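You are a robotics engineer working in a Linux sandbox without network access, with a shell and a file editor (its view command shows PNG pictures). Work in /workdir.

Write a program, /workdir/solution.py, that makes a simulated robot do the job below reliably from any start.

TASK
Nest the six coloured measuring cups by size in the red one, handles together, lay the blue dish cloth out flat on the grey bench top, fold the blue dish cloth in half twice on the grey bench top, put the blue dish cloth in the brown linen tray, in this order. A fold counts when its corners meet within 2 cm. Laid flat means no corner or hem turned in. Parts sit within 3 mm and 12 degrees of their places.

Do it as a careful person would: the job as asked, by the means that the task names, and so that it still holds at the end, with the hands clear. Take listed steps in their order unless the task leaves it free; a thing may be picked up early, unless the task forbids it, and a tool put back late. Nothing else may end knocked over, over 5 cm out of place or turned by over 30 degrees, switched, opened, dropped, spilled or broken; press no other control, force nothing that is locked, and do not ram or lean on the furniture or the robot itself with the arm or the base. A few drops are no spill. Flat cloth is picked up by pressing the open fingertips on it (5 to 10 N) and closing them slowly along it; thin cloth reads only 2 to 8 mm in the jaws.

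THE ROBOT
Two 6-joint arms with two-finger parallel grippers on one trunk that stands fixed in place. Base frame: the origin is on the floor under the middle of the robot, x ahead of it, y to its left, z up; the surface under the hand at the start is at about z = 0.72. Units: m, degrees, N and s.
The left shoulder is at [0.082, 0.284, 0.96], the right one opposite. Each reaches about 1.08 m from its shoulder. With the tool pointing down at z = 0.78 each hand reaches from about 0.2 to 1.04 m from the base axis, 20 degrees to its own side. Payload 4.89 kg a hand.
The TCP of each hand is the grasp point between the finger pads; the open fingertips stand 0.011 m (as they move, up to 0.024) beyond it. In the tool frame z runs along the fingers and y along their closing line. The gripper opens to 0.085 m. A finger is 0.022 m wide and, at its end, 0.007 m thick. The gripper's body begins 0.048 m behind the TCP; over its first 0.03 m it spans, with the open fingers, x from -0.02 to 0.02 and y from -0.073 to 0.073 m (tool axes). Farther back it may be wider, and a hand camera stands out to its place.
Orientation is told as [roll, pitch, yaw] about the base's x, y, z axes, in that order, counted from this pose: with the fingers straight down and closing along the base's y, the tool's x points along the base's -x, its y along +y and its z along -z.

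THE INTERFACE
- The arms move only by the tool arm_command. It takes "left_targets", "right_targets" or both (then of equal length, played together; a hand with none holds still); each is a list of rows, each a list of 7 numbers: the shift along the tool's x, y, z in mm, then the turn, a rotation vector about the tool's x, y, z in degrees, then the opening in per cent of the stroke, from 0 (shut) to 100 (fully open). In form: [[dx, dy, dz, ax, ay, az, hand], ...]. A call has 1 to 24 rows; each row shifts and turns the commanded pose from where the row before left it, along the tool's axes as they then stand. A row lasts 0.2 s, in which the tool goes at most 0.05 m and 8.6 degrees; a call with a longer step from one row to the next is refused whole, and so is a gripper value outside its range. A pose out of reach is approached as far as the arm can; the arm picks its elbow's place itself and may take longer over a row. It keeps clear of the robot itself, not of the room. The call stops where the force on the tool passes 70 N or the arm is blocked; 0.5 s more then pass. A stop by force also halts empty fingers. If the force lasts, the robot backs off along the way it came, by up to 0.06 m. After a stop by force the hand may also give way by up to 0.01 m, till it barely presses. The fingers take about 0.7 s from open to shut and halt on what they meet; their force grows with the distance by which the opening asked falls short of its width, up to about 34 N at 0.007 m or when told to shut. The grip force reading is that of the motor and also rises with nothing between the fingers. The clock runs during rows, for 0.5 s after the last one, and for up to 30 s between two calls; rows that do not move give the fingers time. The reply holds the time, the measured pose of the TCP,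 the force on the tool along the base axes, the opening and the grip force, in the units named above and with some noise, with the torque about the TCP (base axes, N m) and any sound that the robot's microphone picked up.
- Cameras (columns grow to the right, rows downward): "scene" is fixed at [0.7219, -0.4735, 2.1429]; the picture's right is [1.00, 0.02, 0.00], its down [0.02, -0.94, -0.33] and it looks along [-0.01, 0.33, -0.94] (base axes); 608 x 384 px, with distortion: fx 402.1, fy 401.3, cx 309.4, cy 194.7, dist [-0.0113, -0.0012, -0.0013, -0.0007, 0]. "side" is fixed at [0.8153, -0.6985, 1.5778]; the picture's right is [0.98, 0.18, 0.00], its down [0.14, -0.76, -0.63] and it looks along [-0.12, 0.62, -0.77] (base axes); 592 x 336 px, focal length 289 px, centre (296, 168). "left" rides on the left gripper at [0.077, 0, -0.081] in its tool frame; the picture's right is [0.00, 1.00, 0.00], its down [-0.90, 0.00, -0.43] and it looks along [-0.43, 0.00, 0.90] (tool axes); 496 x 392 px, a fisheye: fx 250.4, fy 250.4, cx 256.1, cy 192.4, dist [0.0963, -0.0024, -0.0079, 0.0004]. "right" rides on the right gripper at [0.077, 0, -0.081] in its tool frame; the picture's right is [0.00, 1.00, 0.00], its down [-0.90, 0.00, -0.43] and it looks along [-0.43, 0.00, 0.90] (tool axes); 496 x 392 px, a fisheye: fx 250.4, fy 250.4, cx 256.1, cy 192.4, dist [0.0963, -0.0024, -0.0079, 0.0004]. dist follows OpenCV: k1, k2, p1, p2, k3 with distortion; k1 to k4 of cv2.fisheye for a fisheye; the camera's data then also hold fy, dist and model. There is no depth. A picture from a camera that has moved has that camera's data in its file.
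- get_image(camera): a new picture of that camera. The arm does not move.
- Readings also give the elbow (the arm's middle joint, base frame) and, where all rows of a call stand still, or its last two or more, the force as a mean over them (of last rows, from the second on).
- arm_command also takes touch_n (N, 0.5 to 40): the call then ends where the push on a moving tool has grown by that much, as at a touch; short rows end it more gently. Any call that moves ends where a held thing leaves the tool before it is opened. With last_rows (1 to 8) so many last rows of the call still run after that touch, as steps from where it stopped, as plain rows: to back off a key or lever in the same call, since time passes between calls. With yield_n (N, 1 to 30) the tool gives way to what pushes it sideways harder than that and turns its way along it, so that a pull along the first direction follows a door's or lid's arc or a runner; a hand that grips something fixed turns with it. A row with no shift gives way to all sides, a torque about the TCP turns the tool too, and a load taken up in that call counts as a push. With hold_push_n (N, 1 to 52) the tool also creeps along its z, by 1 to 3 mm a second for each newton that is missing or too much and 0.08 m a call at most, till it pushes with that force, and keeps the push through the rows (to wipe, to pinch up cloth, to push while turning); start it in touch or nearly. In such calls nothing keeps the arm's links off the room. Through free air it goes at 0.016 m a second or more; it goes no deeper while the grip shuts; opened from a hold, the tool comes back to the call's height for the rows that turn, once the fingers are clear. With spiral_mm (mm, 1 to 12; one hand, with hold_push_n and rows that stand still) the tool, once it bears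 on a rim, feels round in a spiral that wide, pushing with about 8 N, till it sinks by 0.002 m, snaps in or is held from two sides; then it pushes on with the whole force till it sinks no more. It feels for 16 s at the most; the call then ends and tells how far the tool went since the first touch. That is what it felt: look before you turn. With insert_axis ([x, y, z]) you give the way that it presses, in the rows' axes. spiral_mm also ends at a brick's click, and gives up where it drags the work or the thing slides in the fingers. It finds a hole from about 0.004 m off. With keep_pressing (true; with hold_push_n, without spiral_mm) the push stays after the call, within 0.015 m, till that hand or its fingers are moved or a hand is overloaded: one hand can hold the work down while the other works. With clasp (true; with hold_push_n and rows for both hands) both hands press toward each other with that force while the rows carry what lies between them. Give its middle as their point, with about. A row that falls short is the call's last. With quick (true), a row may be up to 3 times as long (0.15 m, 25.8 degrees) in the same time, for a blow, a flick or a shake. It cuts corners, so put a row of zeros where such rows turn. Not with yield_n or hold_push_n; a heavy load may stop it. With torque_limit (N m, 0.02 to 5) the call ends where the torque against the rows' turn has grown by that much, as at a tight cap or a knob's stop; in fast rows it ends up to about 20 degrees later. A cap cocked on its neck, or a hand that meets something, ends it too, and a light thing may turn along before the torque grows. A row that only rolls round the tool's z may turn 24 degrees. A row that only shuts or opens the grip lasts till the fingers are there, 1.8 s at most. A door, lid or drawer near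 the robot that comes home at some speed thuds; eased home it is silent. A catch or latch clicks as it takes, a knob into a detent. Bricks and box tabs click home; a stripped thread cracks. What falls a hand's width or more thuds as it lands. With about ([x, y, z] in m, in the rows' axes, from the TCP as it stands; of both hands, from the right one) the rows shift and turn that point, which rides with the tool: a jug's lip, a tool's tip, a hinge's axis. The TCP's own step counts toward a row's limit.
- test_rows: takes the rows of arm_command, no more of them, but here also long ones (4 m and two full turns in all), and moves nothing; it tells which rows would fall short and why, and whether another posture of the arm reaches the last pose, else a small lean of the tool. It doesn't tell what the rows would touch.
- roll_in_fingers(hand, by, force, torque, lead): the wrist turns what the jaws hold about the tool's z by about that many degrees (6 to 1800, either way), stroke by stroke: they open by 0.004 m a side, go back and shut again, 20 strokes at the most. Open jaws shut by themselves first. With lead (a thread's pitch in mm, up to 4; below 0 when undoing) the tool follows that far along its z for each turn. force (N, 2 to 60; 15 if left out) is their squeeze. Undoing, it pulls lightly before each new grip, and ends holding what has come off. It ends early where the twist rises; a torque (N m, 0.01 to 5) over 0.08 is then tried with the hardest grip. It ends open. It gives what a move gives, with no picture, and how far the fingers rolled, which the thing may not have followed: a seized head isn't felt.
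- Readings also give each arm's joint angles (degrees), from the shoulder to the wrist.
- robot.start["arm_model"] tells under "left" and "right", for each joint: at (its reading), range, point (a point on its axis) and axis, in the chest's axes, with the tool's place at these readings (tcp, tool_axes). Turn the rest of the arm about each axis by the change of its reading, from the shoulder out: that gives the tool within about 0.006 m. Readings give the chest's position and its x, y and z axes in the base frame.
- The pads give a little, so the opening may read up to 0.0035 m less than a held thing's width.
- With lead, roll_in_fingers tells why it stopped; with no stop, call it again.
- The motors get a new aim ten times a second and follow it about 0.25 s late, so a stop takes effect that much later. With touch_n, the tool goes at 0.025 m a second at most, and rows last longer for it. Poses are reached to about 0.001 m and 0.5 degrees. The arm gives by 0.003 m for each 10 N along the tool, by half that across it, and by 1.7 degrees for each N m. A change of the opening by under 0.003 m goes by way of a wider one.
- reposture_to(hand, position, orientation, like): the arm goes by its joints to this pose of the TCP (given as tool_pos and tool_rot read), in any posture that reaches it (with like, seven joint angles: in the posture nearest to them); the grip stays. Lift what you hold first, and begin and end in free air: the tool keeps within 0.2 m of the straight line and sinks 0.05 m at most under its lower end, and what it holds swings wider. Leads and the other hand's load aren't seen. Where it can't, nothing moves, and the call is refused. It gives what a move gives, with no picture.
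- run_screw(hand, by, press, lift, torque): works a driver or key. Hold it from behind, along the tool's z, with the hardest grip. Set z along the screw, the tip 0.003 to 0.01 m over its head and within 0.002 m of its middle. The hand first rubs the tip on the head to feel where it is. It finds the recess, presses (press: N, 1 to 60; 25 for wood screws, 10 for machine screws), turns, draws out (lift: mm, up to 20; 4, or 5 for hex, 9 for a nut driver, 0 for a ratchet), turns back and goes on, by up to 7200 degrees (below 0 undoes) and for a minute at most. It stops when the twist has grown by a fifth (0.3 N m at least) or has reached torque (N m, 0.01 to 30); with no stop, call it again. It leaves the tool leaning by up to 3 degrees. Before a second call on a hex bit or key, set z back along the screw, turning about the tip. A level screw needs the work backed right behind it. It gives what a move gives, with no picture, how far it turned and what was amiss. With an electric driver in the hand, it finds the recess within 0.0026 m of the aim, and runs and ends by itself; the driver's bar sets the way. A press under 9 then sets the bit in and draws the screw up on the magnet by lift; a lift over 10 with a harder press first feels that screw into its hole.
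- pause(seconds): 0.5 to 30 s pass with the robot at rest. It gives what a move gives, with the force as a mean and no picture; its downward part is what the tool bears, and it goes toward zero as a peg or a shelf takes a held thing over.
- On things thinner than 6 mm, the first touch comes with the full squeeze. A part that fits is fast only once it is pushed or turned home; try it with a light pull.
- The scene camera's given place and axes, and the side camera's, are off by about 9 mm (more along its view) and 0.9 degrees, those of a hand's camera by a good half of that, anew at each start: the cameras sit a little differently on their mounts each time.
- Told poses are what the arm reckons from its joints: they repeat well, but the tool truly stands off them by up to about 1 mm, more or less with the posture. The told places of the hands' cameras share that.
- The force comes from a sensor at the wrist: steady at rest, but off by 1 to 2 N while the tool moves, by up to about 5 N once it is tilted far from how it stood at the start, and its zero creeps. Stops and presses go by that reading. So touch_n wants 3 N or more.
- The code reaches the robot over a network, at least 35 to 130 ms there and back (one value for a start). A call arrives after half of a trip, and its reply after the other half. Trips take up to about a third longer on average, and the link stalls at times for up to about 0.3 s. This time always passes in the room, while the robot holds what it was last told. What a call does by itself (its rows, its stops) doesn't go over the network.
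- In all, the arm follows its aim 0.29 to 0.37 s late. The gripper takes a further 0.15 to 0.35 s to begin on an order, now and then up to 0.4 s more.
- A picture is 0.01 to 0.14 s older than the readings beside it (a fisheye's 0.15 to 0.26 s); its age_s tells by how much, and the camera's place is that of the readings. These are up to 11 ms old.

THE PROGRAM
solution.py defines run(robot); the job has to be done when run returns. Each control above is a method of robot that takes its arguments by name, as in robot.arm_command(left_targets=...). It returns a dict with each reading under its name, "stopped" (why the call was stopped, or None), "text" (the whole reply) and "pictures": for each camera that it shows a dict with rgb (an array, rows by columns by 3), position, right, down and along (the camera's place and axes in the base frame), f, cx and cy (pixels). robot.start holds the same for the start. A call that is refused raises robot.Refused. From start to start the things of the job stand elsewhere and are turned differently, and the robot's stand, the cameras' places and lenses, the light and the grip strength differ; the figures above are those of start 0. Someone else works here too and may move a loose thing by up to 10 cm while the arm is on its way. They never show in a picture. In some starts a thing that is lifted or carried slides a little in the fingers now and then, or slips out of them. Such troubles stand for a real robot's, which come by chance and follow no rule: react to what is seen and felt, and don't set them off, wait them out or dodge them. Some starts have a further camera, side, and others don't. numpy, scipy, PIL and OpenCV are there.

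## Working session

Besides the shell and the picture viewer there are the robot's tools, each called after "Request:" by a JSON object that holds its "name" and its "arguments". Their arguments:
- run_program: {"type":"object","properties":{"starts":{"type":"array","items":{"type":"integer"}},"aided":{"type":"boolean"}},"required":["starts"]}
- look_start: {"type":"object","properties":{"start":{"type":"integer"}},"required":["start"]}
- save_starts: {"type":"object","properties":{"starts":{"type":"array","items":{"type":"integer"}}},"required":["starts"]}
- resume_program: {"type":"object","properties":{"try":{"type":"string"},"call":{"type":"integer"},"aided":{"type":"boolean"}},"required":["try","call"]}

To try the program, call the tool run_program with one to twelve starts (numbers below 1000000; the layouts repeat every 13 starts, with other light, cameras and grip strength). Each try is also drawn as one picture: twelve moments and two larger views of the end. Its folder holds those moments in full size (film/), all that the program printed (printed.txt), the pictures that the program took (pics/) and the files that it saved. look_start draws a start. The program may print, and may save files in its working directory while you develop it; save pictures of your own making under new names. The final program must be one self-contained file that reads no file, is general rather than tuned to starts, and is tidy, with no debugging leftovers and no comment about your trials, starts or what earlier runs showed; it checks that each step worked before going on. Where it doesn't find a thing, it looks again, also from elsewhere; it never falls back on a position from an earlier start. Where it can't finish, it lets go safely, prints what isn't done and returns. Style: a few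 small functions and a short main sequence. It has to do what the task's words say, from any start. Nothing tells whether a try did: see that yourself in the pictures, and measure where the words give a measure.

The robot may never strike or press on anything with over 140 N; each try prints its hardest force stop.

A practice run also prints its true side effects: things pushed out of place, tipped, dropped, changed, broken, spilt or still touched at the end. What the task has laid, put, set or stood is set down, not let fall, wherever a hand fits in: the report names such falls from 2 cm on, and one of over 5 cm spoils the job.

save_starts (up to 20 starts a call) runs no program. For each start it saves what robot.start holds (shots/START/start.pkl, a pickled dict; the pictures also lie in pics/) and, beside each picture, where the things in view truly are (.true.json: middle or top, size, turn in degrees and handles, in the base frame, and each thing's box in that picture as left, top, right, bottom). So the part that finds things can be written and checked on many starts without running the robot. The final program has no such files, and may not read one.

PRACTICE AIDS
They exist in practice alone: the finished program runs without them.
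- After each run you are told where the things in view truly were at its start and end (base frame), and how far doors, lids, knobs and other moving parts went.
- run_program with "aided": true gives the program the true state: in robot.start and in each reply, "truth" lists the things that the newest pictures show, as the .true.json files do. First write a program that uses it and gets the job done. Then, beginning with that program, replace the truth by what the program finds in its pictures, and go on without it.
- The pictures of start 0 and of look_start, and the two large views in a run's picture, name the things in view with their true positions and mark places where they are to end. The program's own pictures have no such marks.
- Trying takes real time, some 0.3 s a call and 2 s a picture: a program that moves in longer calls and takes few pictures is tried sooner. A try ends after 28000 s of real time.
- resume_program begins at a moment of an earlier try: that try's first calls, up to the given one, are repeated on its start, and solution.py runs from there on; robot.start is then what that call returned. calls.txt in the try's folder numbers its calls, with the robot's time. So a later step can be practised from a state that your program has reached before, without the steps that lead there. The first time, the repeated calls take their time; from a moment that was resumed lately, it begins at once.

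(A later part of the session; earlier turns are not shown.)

```bash
cd /workdir; ls; wc -l src/*.py; cat mk.sh
```

```text
an.py
closeups.py
corners.py
crop.py
data.py
e1.py
e2.py
ed.py
fl.sh
lay.py
layers.py
lib0.py
lint.py
loadlog.py
logsheet.py
mk.sh
mock.py
old
ph.sh
pics
row.py
runs
sheet.py
shots
sm.sh
solution.py
src
st.sh
start0
t10.py
t11.py
t12.py
t13.py
t14.py
t15.py
t16.py
t17.py
t18.py
t19.py
t2.py
t20.py
t3.py
t4.py
t5.py
t6.py
t7.py
t8.py
t9.py
t_cup.py
tips.pkl
tipset.py
tipshow.py
tiptest.py
tops.py
trays.py
tuck.py
tuck2.py
view
zoom.py
   149 src/base.py
   103 src/bench.py
    65 src/calib.py
    51 src/cam.py
   252 src/cloth_do.py
   186 src/cloth_see.py
   301 src/cup_do.py
   189 src/cup_see.py
   191 src/dbg.py
    10 src/expA.py
    19 src/expB.py
    21 src/expC.py
    17 src/expD.py
    29 src/expE.py
    30 src/expF.py
    15 src/expG.py
    52 src/expH.py
     6 src/expI.py
    18 src/expJ.py
    14 src/expK.py
    27 src/expL.py
     7 src/expM.py
    29 src/expN.py
    26 src/expO.py
    10 src/expP.py
    32 src/exph.py
    41 src/eyes.py
   112 src/flat.py
   208 src/fold.py
    34 src/main.py
    59 src/reach.py
  2303 total
#!/bin/bash
# mk.sh extra files...  -> solution.py ; lib0.py
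cd /workdir
CORE="src/base.py src/cam.py src/reach.py src/calib.py src/eyes.py src/cup_see.py src/bench.py src/cup_do.py src/cloth_see.py src/cloth_do.py src/fold.py src/flat.py"
cat $CORE > lib0.py
cat $CORE "$@" > solution.py
python -c "import ast;ast.parse(open('solution.py').read())"
python lint.py
```

```bash
cd /workdir; cat src/main.py; cat src/fold.py
```

```text
STEPS = ("nest the cups", "lay the cloth out flat", "fold it twice", "put it in the tray")


def do_job(rig):
    """Does the steps in their order, and tells after each how many stand done."""
    bench = Bench(rig)
    nest_cups(rig, bench)
    for _ in range(4):
        try:
            yield 1
            corners = lay_flat(rig, bench)
            yield 2
            square = fold_twice(rig, bench, corners)
            yield 3
            put_in_tray(rig, bench, square)
            yield 4
            return
        except Spoilt as why:
            print(f"Once more, since {why}.")
            haul(rig, bench)
    raise Stuck("the cloth keeps coming undone")


def run(robot):
    rig, done = Rig(robot), 0
    try:
        for done in do_job(rig):
            pass
    except (Stuck, robot.Refused) as why:
        print(f"Stopped, since {why}. Not done: {', '.join(STEPS[done:])}.")
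    let_go(rig)
    rig.move({h: [(PARK[h], down(), None)] for h in HANDS})


Box = namedtuple("Box", "middle yaw depth width filled")
BITE_LEAN, LEAN = 30, 40               # of the hands when they bite a hem, and when they lay it down
OVERHANG, TAB = 0.026, 0.025           # how far a hem is slid over the bench's edge, and how deep the jaws take it
HEM_SPAN, STRIP_SPAN = 0.265, 0.108    # between the hands on an end of the open cloth, and of the cloth folded once
FOLDED = 0.158                         # the length of the cloth's blue part once it is folded in half
PRESS_GAP = 0.018                      # fingers that press stay apart: shut ones would catch the cloth between their pads
TOW_HEIGHT, TRAIL = 0.085, 0.09        # of the hand that tows the folded cloth, and how far behind it the cloth's end drags


def outline_box(top, near=0.0):
    """The least rectangle round the cloth: its depth lies along the heading yaw, which is within 45 degrees of near."""
    yaw = near + wrap(4 * (cv2.minAreaRect(top.body[:, :2].astype(np.float32))[2] - near)) / 4
    spots = top.body @ turn(UP, yaw)
    low, high = np.percentile(spots, [0.1, 99.9], axis=0)
    depth, width, _ = high - low + CELL
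    return Box(turn(UP, yaw) @ (low + high) / 2, yaw, depth, width, top.area / (depth * width))


def after_slide(corners, start, by, end):
    """The corners once the cloth has been turned that far about the point start, and that has been slid to end."""
    return [c._replace(pos=turn(UP, by) @ level(c.pos - start) + end, hems=c.hems @ turn(UP, -by)) for c in corners]


def end_of(corners):
    """The middle and the yaw of an end of the cloth, by its left and right corner or, once folded, by its right one."""
    if len(corners) == 2:
        return (corners[0].pos + corners[1].pos) / 2, bearing(corners[0].pos - corners[1].pos) - 90
    yaw = wrap(4 * bearing(corners[0].hems[0])) / 4
    return corners[0].pos + (STRIP_SPAN / 2 + 0.03) * heading(yaw + 90), yaw


def slide(rig, points):
    """Presses on the cloth at the first waypoint and slides it through the others."""
    come_down(rig, points[0])
    rig.move({h: STILL * 7 + [(p[h][0] + 0.006 * UP, *p[h][1:]) for p in points[1:]] + STILL for h in points[0]},
             step=0.011, spin=5, hold_push_n=7)
    rig.move({h: [shifted(rig, h, 0.1 * UP)] for h in points[0]})


def slide_end(rig, middle, yaw, goal, inset, span=HEM_SPAN, facing=IN):
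    """Slides the cloth with both hands, pressing that far ahead of the middle of one end, till this lies square at the goal."""
    turn_in(rig, middle + inset * heading(yaw), yaw, facing, PRESS_GAP)
    slide(rig, [pair(point + inset * heading(way), way, span, facing, gap=PRESS_GAP)
                for point, way in ((middle, yaw), (goal, 0))])


def slide_folded(rig, places, gap=STROKE, height=0.004):
    """Presses on the folded cloth with the right hand at the first of these places and yaws, and slides it through the others."""
    slide(rig, [{"right": reached("right", level(place) + (BENCH_Z + height) * UP, down(yaw), gap)} for place, yaw in places])


def jaws_first(path):
    """The same waypoints, a row each, with the openings asked one row earlier: the fingers follow later than the arm."""
    return [(*now[:2], coming[2]) for now, coming in zip(path[:1] + path, path + path[-1:])] + STILL * 2


def bite(rig, hem, yaw, span, facing, lean, hands=HANDS, deeper=0.0):
    """Lifts the overhanging hem on the lower fingers, so that it lies along their pads, and shuts the jaws on it."""
    def at(depth, height, gap=0.08):
        across = np.cos(np.radians(lean)) * heading(yaw) + np.sin(np.radians(lean)) * UP
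        return pair(level(hem) + depth * heading(yaw) + (BENCH_Z + height) * UP + gap / 2 * across, yaw, span, facing, lean, gap)

    rig.move(together([at(0.05, 0.18), at(-0.016, 0.06), *[at(-0.016, -0.029)] * 2], hands))
    rig.move(together([at(0.012 + deeper, -0.029)], hands), step=0.008)
    path = [at(deeper + np.interp(gap, [0.028, 0.06], [0.024, 0.012]), np.interp(gap, [0.028, 0.08], [0.014, -0.029]), gap)
            for gap in np.linspace(0.08, 0, 21)]
    rig.move({h: jaws_first(points) for h, points in together(path, hands).items()})
    return holding(rig) == list(hands)


def slip_out(rig, back):
    """Opens the leaning hands with their lower fingers kept in place, and draws them out from under the cloth."""
    paths = {}
    for h in holding(rig):
        across = rig.rot(h)[:, 1] * np.sign(rig.rot(h)[2, 1])
        paths[h] = jaws_first([(rig.pos(h) + gap / 2 * across, None, gap) for gap in np.linspace(0.005, 0.04, 8)])
        paths[h] += [shifted(rig, h, 0.02 * across + shift) for shift in (back, 1.2 * back + 0.09 * UP)]
    rig.move(paths, step=0.012)


def drooping_corner(rig, bench, corner, end, length):
    """Where a corner that overhangs would lie if it were flat: that far from the other end of its side."""
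    side = unit(level(end.pos - (see_corner(rig, bench, corner) or corner).pos))
    across = np.sign(corner.hems[:, 1].sum()) * np.cross(UP, side)
    return corner._replace(pos=end.pos - length * side, hems=np.array([side, across]))


def hang_over(rig, bench, near, far, span, facing):
    """Slides the cloth till its near end overhangs the bench's edge; gives the near and the far corners there."""
    lengths, goal = [np.linalg.norm(a.pos - b.pos) for a, b in zip(near, far)], bench.at(bench.edge - OVERHANG)
    for _ in range(5):
        if near[0].pos[0] < bench.edge:
            far = [see_corner(rig, bench, corner) for corner in far]
            if None in far:
                break
            near = [drooping_corner(rig, bench, *side) for side in zip(near, far, lengths)]
        middle, yaw = end_of(near)
        if all(abs(corner.pos[0] - goal[0]) < 0.005 for corner in near) and abs(yaw) < 4:
            return near, far
        slide_end(rig, middle, yaw, goal, 0.06 if middle[0] > goal[0] - 0.003 else SIDE - 0.06, span, facing)
        near, far = after_slide(near, middle, -yaw, goal), after_slide(far, middle, -yaw, goal)
    raise Spoilt("the cloth can't be brought over the bench's edge")


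def take_end(rig, middle, yaw, span, facing):
    """Bites the overhanging end with both hands, lifts it and draws its hem straight; gives the hands' distance."""
    turn_in(rig, middle + 0.1 * heading(0), 0, facing, 0.065)
    if not (bite(rig, middle, yaw, span, facing, BITE_LEAN)
            and carry(rig, [pair(middle + 0.06 * heading(yaw) + 0.05 * UP, yaw, span, facing, BITE_LEAN)], 0.02)):
        raise Spoilt("the cloth's end isn't in both hands")
    return pull_taut(rig, span, 1.075 * span, 0.003)


def fold(rig, bench, near, far, span, facing):
    """Lays the cloth's near end, with its near corners, on the far corners; gives the corners where they then lie."""
    near, far = hang_over(rig, bench, near, far, span, facing)
    middle, yaw = end_of(near)
    span = take_end(rig, middle, yaw, span, facing)
    if not carry(rig, [pair(middle + x * heading(yaw) + height * UP, yaw, span, facing, lean)
                       for x, height, lean in [(0.1, 0.16, 0), *[(0.18, 0.15, -22)] * 3]], 0.02):
        raise Spoilt("the cloth has slipped from a hand")
    far = [closer_corner(rig.view(hand), corner._replace(pos=corner.pos - 0.015 * heading(yaw)))
           for hand, corner in zip(HANDS[-len(far):], far)]
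    if None in far:
        raise Spoilt("the far corners don't show")
    middle, yaw = end_of(far)
    path = [(0.1, 0.125, -30), (0.05, 0.085, -LEAN), (0.015, 0.045, -LEAN), *[(0, 0.011, -LEAN)] * 3]
    if not carry(rig, [pair(middle - (x + TAB) * heading(yaw) + height * UP, yaw, span, facing, lean)
                       for x, height, lean in path], 0.012):
        raise Spoilt("the cloth has slipped from a hand")
    slip_out(rig, 0.04 * heading(yaw) + 0.01 * UP)
    laid = [see_corner(rig, bench, corner) for corner in far]
    if None in laid or max(np.linalg.norm(a.pos - b.pos) for a, b in zip(laid, far)) > 0.016:
        raise Spoilt("the corners of a fold don't meet")
    return laid


def folded_box(rig, bench, aim, width, near=0.0):
    """The outline of the cloth, which has to be that of a tidy fold of this width."""
    top = see_cloth(rig, bench, aim)
    box = outline_box(top, near)
    if not (-0.022 < box.depth - FOLDED < 0.03 and -0.022 < box.width - width < 0.025 and box.filled > 0.85):
        raise Spoilt("the folded cloth is out of shape")
    return box


def fold_twice(rig, bench, ring):
    """Folds the flat cloth in half, turns it, and folds it in half again; gives its outline's box."""
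    ring = sorted(ring, key=lambda corner: corner.pos[0])
    near, far = (sorted(end, key=lambda corner: -corner.pos[1]) for end in (ring[:2], ring[2:]))
    corners = fold(rig, bench, near, far, HEM_SPAN, IN)
    folded_box(rig, bench, bench.at(bench.edge + 0.2), SIDE)
    middle, yaw = end_of(corners)
    middle, goal = middle - SIDE / 4 * heading(yaw), bench.at(bench.edge + SIDE / 2 - OVERHANG + 0.004)
    slide_folded(rig, [(middle, yaw), (bench.at(middle[0]), yaw), (bench.at(middle[0]), -92), (goal, -92)])
    far, near = after_slide(corners, middle, -90 - yaw, goal)
    fold(rig, bench, [near], [far], STRIP_SPAN, OUT)
    return folded_box(rig, bench, bench.at(bench.edge + 0.2), FOLDED)


def near_side(rig, square):
    """The middle of the folded cloth's near side, from straight above it."""
    ahead = heading(square.yaw)
    side = square.middle - square.depth / 2 * ahead
    body = quarter_points(rig.look("right", side, 0.27), box_corners(square)[1])
    along, across, _ = ((body - side) @ turn(UP, square.yaw)).T
    return side + np.percentile(along[np.abs(across) < 0.05], 0.5) * ahead


def take_folded(rig, bench, square):
    """Presses the folded cloth's crease flat, slides it over the bench's edge and bites it; gives the middle of its open end."""
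    side, crease = near_side(rig, square), np.array([bench.edge - 0.036, bench.board[1] - 0.145, BENCH_Z])
    slide_folded(rig, [(side + 0.016 * heading(square.yaw), square.yaw)], PRESS_GAP, 0.008)
    slide_folded(rig, [(place + SIDE / 4 * heading(yaw), yaw) for place, yaw in ((side, square.yaw), (crease, 0))])
    rig.move({"right": [pair(crease + [0.1, 0, 0.25], 0, 0, IN, gap=0.065)["right"]]})
    if not bite(rig, crease, 0, 0, IN, LEAN, ["right"], 0.014):
        raise Spoilt("the folded cloth isn't in the hand")
    return crease + (SIDE / 2 + 0.004) * heading(0)


def towing_path(tray, start):
    """The waypoints of the hand that swings the folded cloth round its end at start, and tows it in an arc into the tray."""
    way = bearing(tray.middle - start)
    way += wrap(4 * (tray.yaw - way)) / 4
    chord = level(tray.middle - start) - 0.17 * heading(way)
    bend = wrap(way - bearing(chord))
    ends = [(start, yaw) for yaw in np.arange(-180, way - 2 * bend, 10)]
    ends += [(start + turn(UP, bend * (t - 1)) @ chord * t * np.sinc(bend * t / 180) / np.sinc(bend / 180), way - 2 * bend * (1 - t))
             for t in np.linspace(0, 1, 16)]
    places = [(end + TRAIL * heading(yaw) + TOW_HEIGHT * UP, yaw) for end, yaw in ends]
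    places.insert(0, (start - 0.118 * heading(0) + 0.05 * UP, -180))
    places += [(level(tray.middle) + x * heading(way) + (BENCH_Z + height) * UP, way)
               for x, height in ((0, TOW_HEIGHT), (0.028, 0.06), *[(0.042, 0.017)] * 3)]
    return [pair(place, yaw + 180, 0, IN, LEAN) for place, yaw in places], way


def put_in_tray(rig, bench, square):
    """Tows the folded cloth over the tray's rim and lays it inside. Its end stays on the ground, which keeps its layers together."""
    end = take_folded(rig, bench, square)
    path, way = towing_path(bench.tray, end)
    if not carry(rig, path, 0.012, ["right"]):
        raise Spoilt("the folded cloth has slipped from the hand")
    slip_out(rig, 0.022 * heading(way) + 0.035 * UP)
    square = folded_box(rig, bench, bench.tray.middle, FOLDED, way)
    if np.abs((square.middle - bench.tray.middle) @ turn(UP, way))[:2].max() > 0.028:
        raise Spoilt("the folded cloth lies on the tray's rim")
```

```bash
cd /workdir; cat src/flat.py; cat src/cloth_do.py
```

```text
Fault = namedtuple("Fault", "pos inward depth")       # where the cloth's outline may be a fold, and how much is missing there


def box_corners(box):
    """The near left, near right, far right and far left corner of a box."""
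    hems = [np.array([a * heading(box.yaw), b * heading(box.yaw + 90)]) for a, b in ((1, -1), (1, 1), (-1, 1), (-1, -1))]
    return [Spot(box.middle - np.array([box.depth, box.width]) / 2 @ both, both, None, 0) for both in hems]


def short_chords(body, box):
    """Both ends of the lines across the cloth that are too short."""
    for yaw, station in itertools.product((box.yaw, box.yaw + 90), np.linspace(-0.135, 0.135, 5)):
        along, across, _ = ((body - box.middle) @ turn(UP, yaw)).T
        chord = along[np.abs(across - station) < 0.004]
        low, high = chord.min(initial=0), chord.max(initial=0)
        if high - low < SIDE - 0.0115:
            for end, way in ((low, 1), (high, -1)):
                yield Fault(box.middle + turn(UP, yaw) @ [end, station, 0], way * heading(yaw), SIDE - high + low)


def survey(rig, bench, box):
    """Looks closely at the four quarters of the open cloth; gives its corners and the places where it may be turned in."""
    ring, tips, body = [], [], []
    for corner in box_corners(box):
        view = rig.look(bench.nearer_hand(corner.pos), corner.pos + 0.04 * corner.hems.sum(axis=0), 0.27)
        body.append(quarter_points(view, corner))
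        corner = closer_corner(view, corner) or corner
        offsets, inward = (body[-1] - corner.pos) @ corner.hems.T, unit(corner.hems.sum(axis=0))
        ring.append(corner._replace(pos=corner.pos + offsets[offsets.max(axis=1) < 0.065].min(axis=0, initial=0.03) @ corner.hems))
        depth = ((body[-1] - corner.pos) @ inward).min(initial=0.06)
        tips.append(Fault(corner.pos + depth * inward, inward, max(depth, 0.01 * (corner.kind is None))))
    kinds = [corner.kind for corner in ring]
    least = 0.0075 if kinds.count(0) == kinds.count(1) == 2 else 0.005
    faults = list(short_chords(np.vstack(body), box)) + [tip for tip in tips if tip.depth > least]
    return ring, faults


def stroke_out(rig, bench, fault):
    """Pins the cloth with one finger and sweeps the other outward just above it, which turns back what stands up there."""
    pin, hand = fault.pos + (fault.depth + 0.02) * fault.inward, bench.nearer_hand(fault.pos)
    for stroke in np.minimum(2 * fault.depth + np.array([0.03, 0.018]), STROKE):
        for _, (_, rot, _) in pinch_axes(hand, Grip(pin, fault.inward, stroke, fault.inward), -45 * OUTWARD[hand], bench):
            rot = turn(np.cross(UP, fault.inward), 2.5) @ rot
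            inner = rot[:, 1] * np.sign(rot[:, 1] @ fault.inward)
            path = [(tip_pose(pin - gap / 2 * inner, rot, gap), rot, gap) for gap in np.linspace(0.008, stroke, 13)]
            rig.go(other(hand), PARK[other(hand)], down())
            come_down(rig, {hand: path[0]})
            rig.move({hand: STILL * 4 + jaws_first([(pos + 0.006 * UP, rot, gap) for pos, rot, gap in path])}, hold_push_n=5)
            return rig.move({hand: [shifted(rig, hand, 0.1 * UP)]})


def turn_over(rig, bench, ring):
    """Bites the near hem at the bench's edge, lets the cloth hang and lays it out with its other face up."""
    path = [(0.07, 0.2, 10), (0.05, 0.37, 0), (-0.04, 0.36, 0), (-0.04, 0.27, 0), (0.11, 0.18, -15),
            (0.24, 0.06, -LEAN), *[(0.29, 0.011, -LEAN)] * 3]
    hem = bench.at(bench.edge - OVERHANG)
    slide_end(rig, *end_of(ring[:2]), hem, 0.06)
    span = take_end(rig, hem, 0, HEM_SPAN, IN)
    if not carry(rig, [pair(bench.at(bench.edge + x, height), 0, span, IN, lean) for x, height, lean in path], 0.03):
        raise Spoilt("the cloth has slipped from a hand")
    slip_out(rig, 0.04 * heading(0) + 0.01 * UP)


def lies_open(top, least):
    box = outline_box(top)
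    return top.area > least * SIDE ** 2 and box.filled > 0.87 and max(box.depth, box.width) < SIDE + 0.035


def touch_up(rig, bench, top):
    """Strokes out what is turned in, on either face of the open cloth; gives its corners if that makes it flat."""
    left, turns = np.inf, 0
    for _ in range(16):
        box = outline_box(top)
        if top.body[:, 0].min() < bench.edge + 0.016:
            slide_end(rig, *end_of(box_corners(box)[:1:-1]), bench.at(bench.edge + SIDE + 0.03), -0.06)
        else:
            ring, faults = survey(rig, bench, box)
            depths = [fault.depth for fault in faults]
            if max(depths, default=0) < (0.0095 if left < np.inf else 0.001):
                return ring
            if sum(depths) < 0.75 * left and max(depths) < 0.04:
                left = sum(depths)
                for fault in sorted(faults, key=lambda fault: -fault.pos[1]):
                    stroke_out(rig, bench, fault)
            elif turns < 3 and ring[0].fit * ring[1].fit > 0.7:
                left, turns = np.inf, turns + 1
                turn_over(rig, bench, ring)
            else:
                return None
        top = see_cloth(rig, bench, bench.at(bench.edge + 0.2))
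        if not lies_open(top, 0.8):
            return None


def lay_flat(rig, bench):
    """Hangs and lays the cloth, by ever better holds, till it lies flat; gives its corners."""
    missed, released, hem, best = [], [], None, 0
    for _ in range(24):
        top = see_cloth(rig, bench, bench.at(bench.edge + 0.22))
        if lies_open(top, 0.935 if top.area > 1.02 * best else 0.8):
            if ring := touch_up(rig, bench, top):
                return ring
            top, best = see_cloth(rig, bench, bench.at(bench.edge + 0.22)), 0
        best = max(best, top.area)
        # A hem that has just been let go of may lie rolled over, and its fold then looks like the hem itself.
        corners = [c._replace(fit=c.fit - 0.05 * any(np.linalg.norm(c.pos - p) < 0.1 for p in released)) for c in find_corners(top)]
        plan = choose_plan([*corner_holds(corners), *hem_holds(top, corners), *tip_holds(top, corners)], bench, missed, released, hem)
        failed, released = open_further(rig, bench, plan) if plan else (fetch(rig, bench, top, missed), [])
        missed, hem = (missed + failed, hem) if failed else ([], plan and plan.hold.hem)
    raise Stuck("the cloth isn't laid flat")


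# A pinch: where the fingers meet, the way from the outer to the inner finger, the gap to start from and, for a
# pinch that closes along a hem, the way that the cloth lies. A hold is two pinches with the cloth's length between.
Grip = namedtuple("Grip", "pos inward gap body")
Hold = namedtuple("Hold", "grips length worth hem")
ALONG, OUT, IN = 0, 1, -1              # two hands close along their line, or across it with the cameras out or in
CORNER_GAP, CORNER_INSET = 0.042, 0.012        # of a pinch at a corner: the opening, and how far inside the hems it starts
HEM_GAP, HEM_INSET = 0.044, 0.029              # of a pinch across a hem


def tip_pose(place, rot, gap):
    """The TCP's position with the fingertips' lowest edge at a place."""
    return place + 0.011 * abs(rot[2, 0]) * UP - tip_reach(gap) * rot[:, 2]


def reached(hand, place, rot, gap):
    """The waypoint that has the fingertips at a place, leaning forward as far as the arm needs."""
    for angle in range(0, 61, 2):
        tilted = turn([0, 1, 0], -angle) @ rot
        if stretch(hand, tip_pose(place, tilted, gap), tilted) < FULL_STRETCH:
            break
    return tip_pose(place, tilted, gap), tilted, gap


def pair(middle, yaw, span, facing, lean=0.0, gap=0.0):
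    """A waypoint for each hand, with the fingertips that far apart on a line across the heading yaw."""
    ahead, side = heading(yaw), heading(yaw + 90)
    splay = np.clip((0.22 - span) * 155, 0, 18) * abs(facing) * (span > 0)
    return {h: reached(h, middle + OUTWARD[h] * span / 2 * side,
                       turn(side, -lean) @ turn(ahead, -OUTWARD[h] * splay) @ down(yaw - 90 * OUTWARD[h] * facing), gap)
            for h in HANDS}


def swing(start, yaw, end, span, facing, lean=0.0, gap=0.0):
    """The waypoints that take a pair from start, where it is turned by yaw, to end, where it is square to the bench."""
    return [pair(start + (end - start) * t, yaw * (1 - t), span, facing, lean * t * t, gap)
            for t in np.linspace(0, 1, 3 + int(abs(yaw) / 12))]


def together(points, hands=HANDS):
    return {h: [p[h] for p in points] for h in hands}


def holding(rig):
    """The hands that are shut on something as thin as the cloth."""
    return [h for h in HANDS if rig.gap[h] < 0.001 and 0.0006 < rig.width(h) < 0.022]


def shifted(rig, hand, shift):
    """The waypoint that far from where a hand is, leaned as far as the arm needs."""
    pos = rig.pos(hand) + shift
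    return pos, leaned(hand, pos, rig.rot(hand)), None


def carry(rig, points, step, hands=HANDS):
    """Takes the cloth through these waypoints; tells whether the hands still have it."""
    return not rig.move(together(points, hands), step=step) and holding(rig) == list(hands)


def let_go(rig):
    """Opens the fingers and takes both hands up."""
    rig.move({h: [(None, None, HEM_GAP), *STILL, shifted(rig, h, 0.09 * UP)] for h in HANDS}, step=0.03)


def corner_grip(corner, hem):
    along, body = corner.hems[hem], corner.hems[1 - hem]
    return Grip(corner.pos + CORNER_GAP * along + CORNER_INSET * (along + body), along, CORNER_GAP, body)


def edge_grip(place, inward):
    return Grip(place + HEM_INSET * inward, inward, HEM_GAP, None)


def start_of(grip):
    """Where a pinch begins: a corner is drawn in towards the inner finger, which stays in place."""
    return grip.pos - grip.inward * grip.gap / 2 * (grip.body is not None)


def corner_holds(corners):
    """Holds on two corners that are the ends of one hem."""
    for (a, b), hem in itertools.product(itertools.combinations(corners, 2), (0, 1)):
        way, span = unit(b.pos - a.pos), np.linalg.norm(b.pos - a.pos)
        if (0.27 < span < SIDE + 0.015 and min(a.hems[hem] @ way, -b.hems[hem] @ way) > 0.8
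                and a.hems[1 - hem] @ b.hems[1 - hem] > 0.5 and (a.kind == b.kind) == (hem == 0)):
            yield Hold((corner_grip(a, hem), corner_grip(b, hem)), SIDE - 2 * (CORNER_INSET + CORNER_GAP) + 0.015,
                       4 + 10 * (min(a.fit, 0.95) + min(b.fit, 0.95) - 1.9) + 25 * min(span - 0.315, 0), None)


def hem_holds(top, corners):
    """Holds on a corner and on a place farther along one of its hems."""
    for corner, hem in itertools.product(corners, (0, 1)):
        first = edge_grip(corner.pos + (HEM_INSET - 0.015) * corner.hems[hem], corner.hems[1 - hem])
        for length, spot in trace_hem(top, corner, hem):
            yield Hold((first, edge_grip(spot.pos, spot.hems[1 - hem])), min(length - 0.02, 0.28),
                       1.2 + 6 * np.linalg.norm(spot.pos - corner.pos) + 14 * min(corner.fit - 0.95, 0), hem)


def tip_holds(top, corners):
    """Holds on two places where the outline sticks out."""
    tips = [(edge_grip(place, inward), 1.05 - bluntness) for place, inward, bluntness in find_tips(top)]
    tips += [(edge_grip(c.pos, unit(c.hems.sum(axis=0))), c.fit) for c in corners]
    for (a, first), (b, second) in itertools.combinations(tips, 2):
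        span = np.linalg.norm(a.pos - b.pos)
        yield Hold((a, b), 0.28, (first + second) / 2 + 3 * min(span, 0.24) - 4 * max(span - SIDE, 0), None)


def pinch_axes(hand, grip, yaw, bench):
    """The tool axes near a yaw with which a hand can make this pinch, the most upright first."""
    rot = down(yaw + wrap(2 * (bearing(grip.inward) + 90 - yaw)) / 2)
    for lean in (0, 8, -8, 16, -16, 24, -24):
        tilted = turn(grip.inward, lean) @ rot
        pos = tip_pose(start_of(grip), tilted, grip.gap)
        if reaches(hand, pos + 0.04 * UP, tilted) and bench.room(pos, tilted, grip.gap) > 0:
            yield abs(lean), (pos, tilted, grip.gap)


def plan_pinches(grips, yaw, facing, bench):
    """The poses from which both hands make their pinches, or None if they can't."""
    options = [list(pinch_axes(h, grips[h], yaw - 60 * OUTWARD[h] * facing, bench)) for h in HANDS]
    for left, right in sorted(itertools.product(*options), key=lambda both: both[0][0] + both[1][0]):
        poses = {"left": left[1], "right": right[1]}
        if room_between(poses) > 0.004:
            return poses


Plan = namedtuple("Plan", "hold grips poses middle yaw span facing away")


def choose_plan(holds, bench, missed, released, last_hem):
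    """The most promising hold that the arms can take, rather not one like the last or where pinches have missed."""
    ways = []
    for hold in holds:
        for left, right in itertools.permutations(hold.grips):
            yaw = wrap(bearing(left.pos - right.pos) - 90)
            behind = (left.inward + right.inward if left.body is None else left.body) @ heading(yaw) < 0
            again = (sum(np.linalg.norm(grip.pos - place) < 0.025 for grip in hold.grips for place in missed)
                     + all(any(np.linalg.norm(grip.pos - place) < 0.07 for place in released) for grip in hold.grips)
                     + (hold.hem is not None and hold.hem == last_hem))
            if abs(yaw) < 110 and np.linalg.norm(left.pos - right.pos) > 0.12:
                ways.append((hold.worth + 0.3 * behind - abs(yaw) / 500 - 0.4 * again, hold, left, right, yaw, behind))
    for _, hold, left, right, yaw, behind in sorted(ways, key=lambda way: -way[0]):
        grips, facing = {"left": left, "right": right}, OUT if left.body is None else ALONG
        middle, span = (left.pos + right.pos) / 2, min(np.linalg.norm(left.pos - right.pos), hold.length)
        poses = plan_pinches(grips, yaw, facing, bench)
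        if poses and all(room_between(lifted) > 0 and all(reaches(h, *lifted[h][:2]) for h in HANDS)
                         for lifted in swing(middle + 0.18 * UP, yaw, bench.at(middle[0], 0.3), span, facing)):
            return Plan(hold, grips, poses, middle, yaw, span, facing, behind or facing == OUT)


def come_down(rig, poses):
    """Brings the open fingertips from above to just over these poses."""
    high = {h: (pos + 0.12 * UP, leaned(h, pos + 0.12 * UP, rot), gap) for h, (pos, rot, gap) in poses.items()}
    rig.move(together([high, *[{h: (pos + z * UP, rot, gap) for h, (pos, rot, gap) in poses.items()} for z in (0.04, 0.006)]], poses))


def pinch(rig, shifts):
    """Presses the open fingertips on the cloth and closes them, shifting each hand that far; tells whether all caught it."""
    rig.move({h: STILL * 3 + [(rig.pos(h) + shift * i / 8, None, rig.gap[h] * max(7 - i, 0) / 8) for i in range(9)] + STILL * 2
              for h, shift in shifts.items()}, hold_push_n=7)
    if holding(rig) == list(shifts):
        pressed = {h: [(rig.pos(h) + 0.004 * UP, None, None)] for h in shifts}
        rig.move({h: [shifted(rig, h, 0.05 * UP)] + STILL for h in shifts}, step=0.02)
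        if holding(rig) == list(shifts):
            return True
        rig.move(pressed)
    return False


def turn_in(rig, middle, yaw, facing, gap):
    """Takes both hands high over a place, and turns them there like a pair with that yaw."""
    over = middle + 0.2 * UP
    rig.move(together(swing(over, yaw, over + 0.05 * UP, 0.3, facing, gap=gap)[::-1]))


def pull_taut(rig, span, most, ease):
    """Parts the hands until the cloth between them is taut; gives the distance to keep, which is that much less."""
    if span < most - 0.005:
        before = rig.pos("left")[1] - rig.pos("right")[1]
        stopped = rig.move({h: [(rig.pos(h) + [0, OUTWARD[h] * (most - span) / 2, 0], None, None)] for h in HANDS},
                           step=0.003, touch_n=3)
        span += rig.pos("left")[1] - rig.pos("right")[1] - before - ease * bool(stopped)
    return span


def spread_open(rig):
    """Opens the pinches while pressing lightly, so that the outer fingers smooth the corners out."""
    gap, side = CORNER_GAP + 0.004, unit(level(rig.pos("left") - rig.pos("right")))
    rig.move({h: STILL * 2 + [(rig.pos(h) + side * OUTWARD[h] * gap / 2 * min((i - 1) / 6, 1), None, gap * min(i / 6, 1))
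                              for i in range(1, 8)] for h in HANDS}, hold_push_n=6)
    rig.move({h: [shifted(rig, h, 0.09 * UP)] for h in HANDS})


def laying_path(plan, edge):
    """The x and height of the hands on the way from where the cloth hangs free to where it lies."""
    if plan.facing != ALONG:
        return [(edge + 0.08, 0.42), (edge - 0.05, 0.42), (edge - 0.05, 0.25), (edge + 0.12, 0.13), (edge + 0.39, 0.02)]
    if plan.away:
        far = max(edge + 0.335, 0.84)
        return [(edge + 0.05, 0.37), (edge - 0.04, 0.36), (edge - 0.04, 0.27), (edge + 0.12, 0.19), (far - 0.06, 0.05), (far, 0.006)]
    near = max(edge + 0.03, 0.5)
    return [(near + 0.38, 0.37), (near + 0.38, 0.34), (near + 0.08, 0.08), (near, 0.006)]


def haul(rig, bench):
    """Lets the cloth hang from the hand that has it, draws it out along the lane and lets it go."""
    for _ in range(3):
        if hands := holding(rig):
            rig.move({h: [shifted(rig, h, 0.1 * UP)] + ([] if h in hands else [(PARK[h], down(), HEM_GAP)]) for h in HANDS})
            span = np.linalg.norm(rig.pos("left") - rig.pos("right")) * (len(hands) - 1)
            path = ((0.06, 0.46), (0.2, 0.2), (0.46, 0.02))
            if carry(rig, [pair(bench.at(bench.edge + x, height), 0, span, OUT) for x, height in path], 0.04, hands):
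                break
    let_go(rig)


def lay(rig, bench, plan):
    """Spans the pinched cloth between the hands, lets it hang and lays it along the lane; tells whether they kept it."""
    aside = (0.28 - plan.hold.length) / 2 * plan.facing * (1 if plan.grips["left"] is plan.hold.grips[0] else -1)
    path = [bench.at(*point) + [0, aside, 0] for point in laying_path(plan, bench.edge)]
    if not carry(rig, swing(plan.middle + 0.18 * UP, plan.yaw, path[0], plan.span - 0.005, plan.facing), 0.04):
        return False
    span = pull_taut(rig, plan.span - 0.005, plan.hold.length, 0.012)
    return holding(rig) == list(HANDS) and carry(rig, [pair(point, 0, span, plan.facing) for point in path[1:]], 0.035)


def open_further(rig, bench, plan):
    """Carries out a plan; gives the places where pinches missed and those where the cloth was let go."""
    turn_in(rig, plan.middle, plan.yaw, plan.facing, HEM_GAP)
    come_down(rig, plan.poses)
    if pinch(rig, {h: grip.pos - start_of(grip) for h, grip in plan.grips.items()}) and not lay(rig, bench, plan):
        haul(rig, bench)
        return [], []
    missed = [grip.pos for h, grip in plan.grips.items() if h not in holding(rig)]
    released = [level(rig.pos(h) + 0.024 * rig.rot(h)[:, 2]) + BENCH_Z * UP for h in HANDS if not missed]
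    spread_open(rig) if plan.facing == ALONG else let_go(rig)
    return missed, released


def fetch(rig, bench, top, missed):
    """Takes the cloth with one hand, by a tip or else by its middle, and hauls it into the lane; gives where that missed."""
    middle = top.body[np.linalg.norm(top.body - top.body.mean(axis=0), axis=1).argmin()]
    grips = [edge_grip(place, inward) for place, inward, _ in find_tips(top)] + [Grip(middle, heading(yaw), 0.07, None) for yaw in (0, 90)]
    grips.sort(key=lambda grip: sum(np.linalg.norm(grip.pos - place) < 0.025 for place in missed))
    for grip, hand in itertools.product(grips, HANDS[::-1]):
        for _, pose in pinch_axes(hand, grip, -60 * OUTWARD[hand], bench):
            rig.move({h: [(PARK[h], down(), HEM_GAP)] for h in HANDS})
            come_down(rig, {hand: pose})
            caught = pinch(rig, {hand: np.zeros(3)})
            haul(rig, bench)
            return [] if caught else [grip.pos]
    raise Stuck("the cloth lies where no hand gets at it")
```

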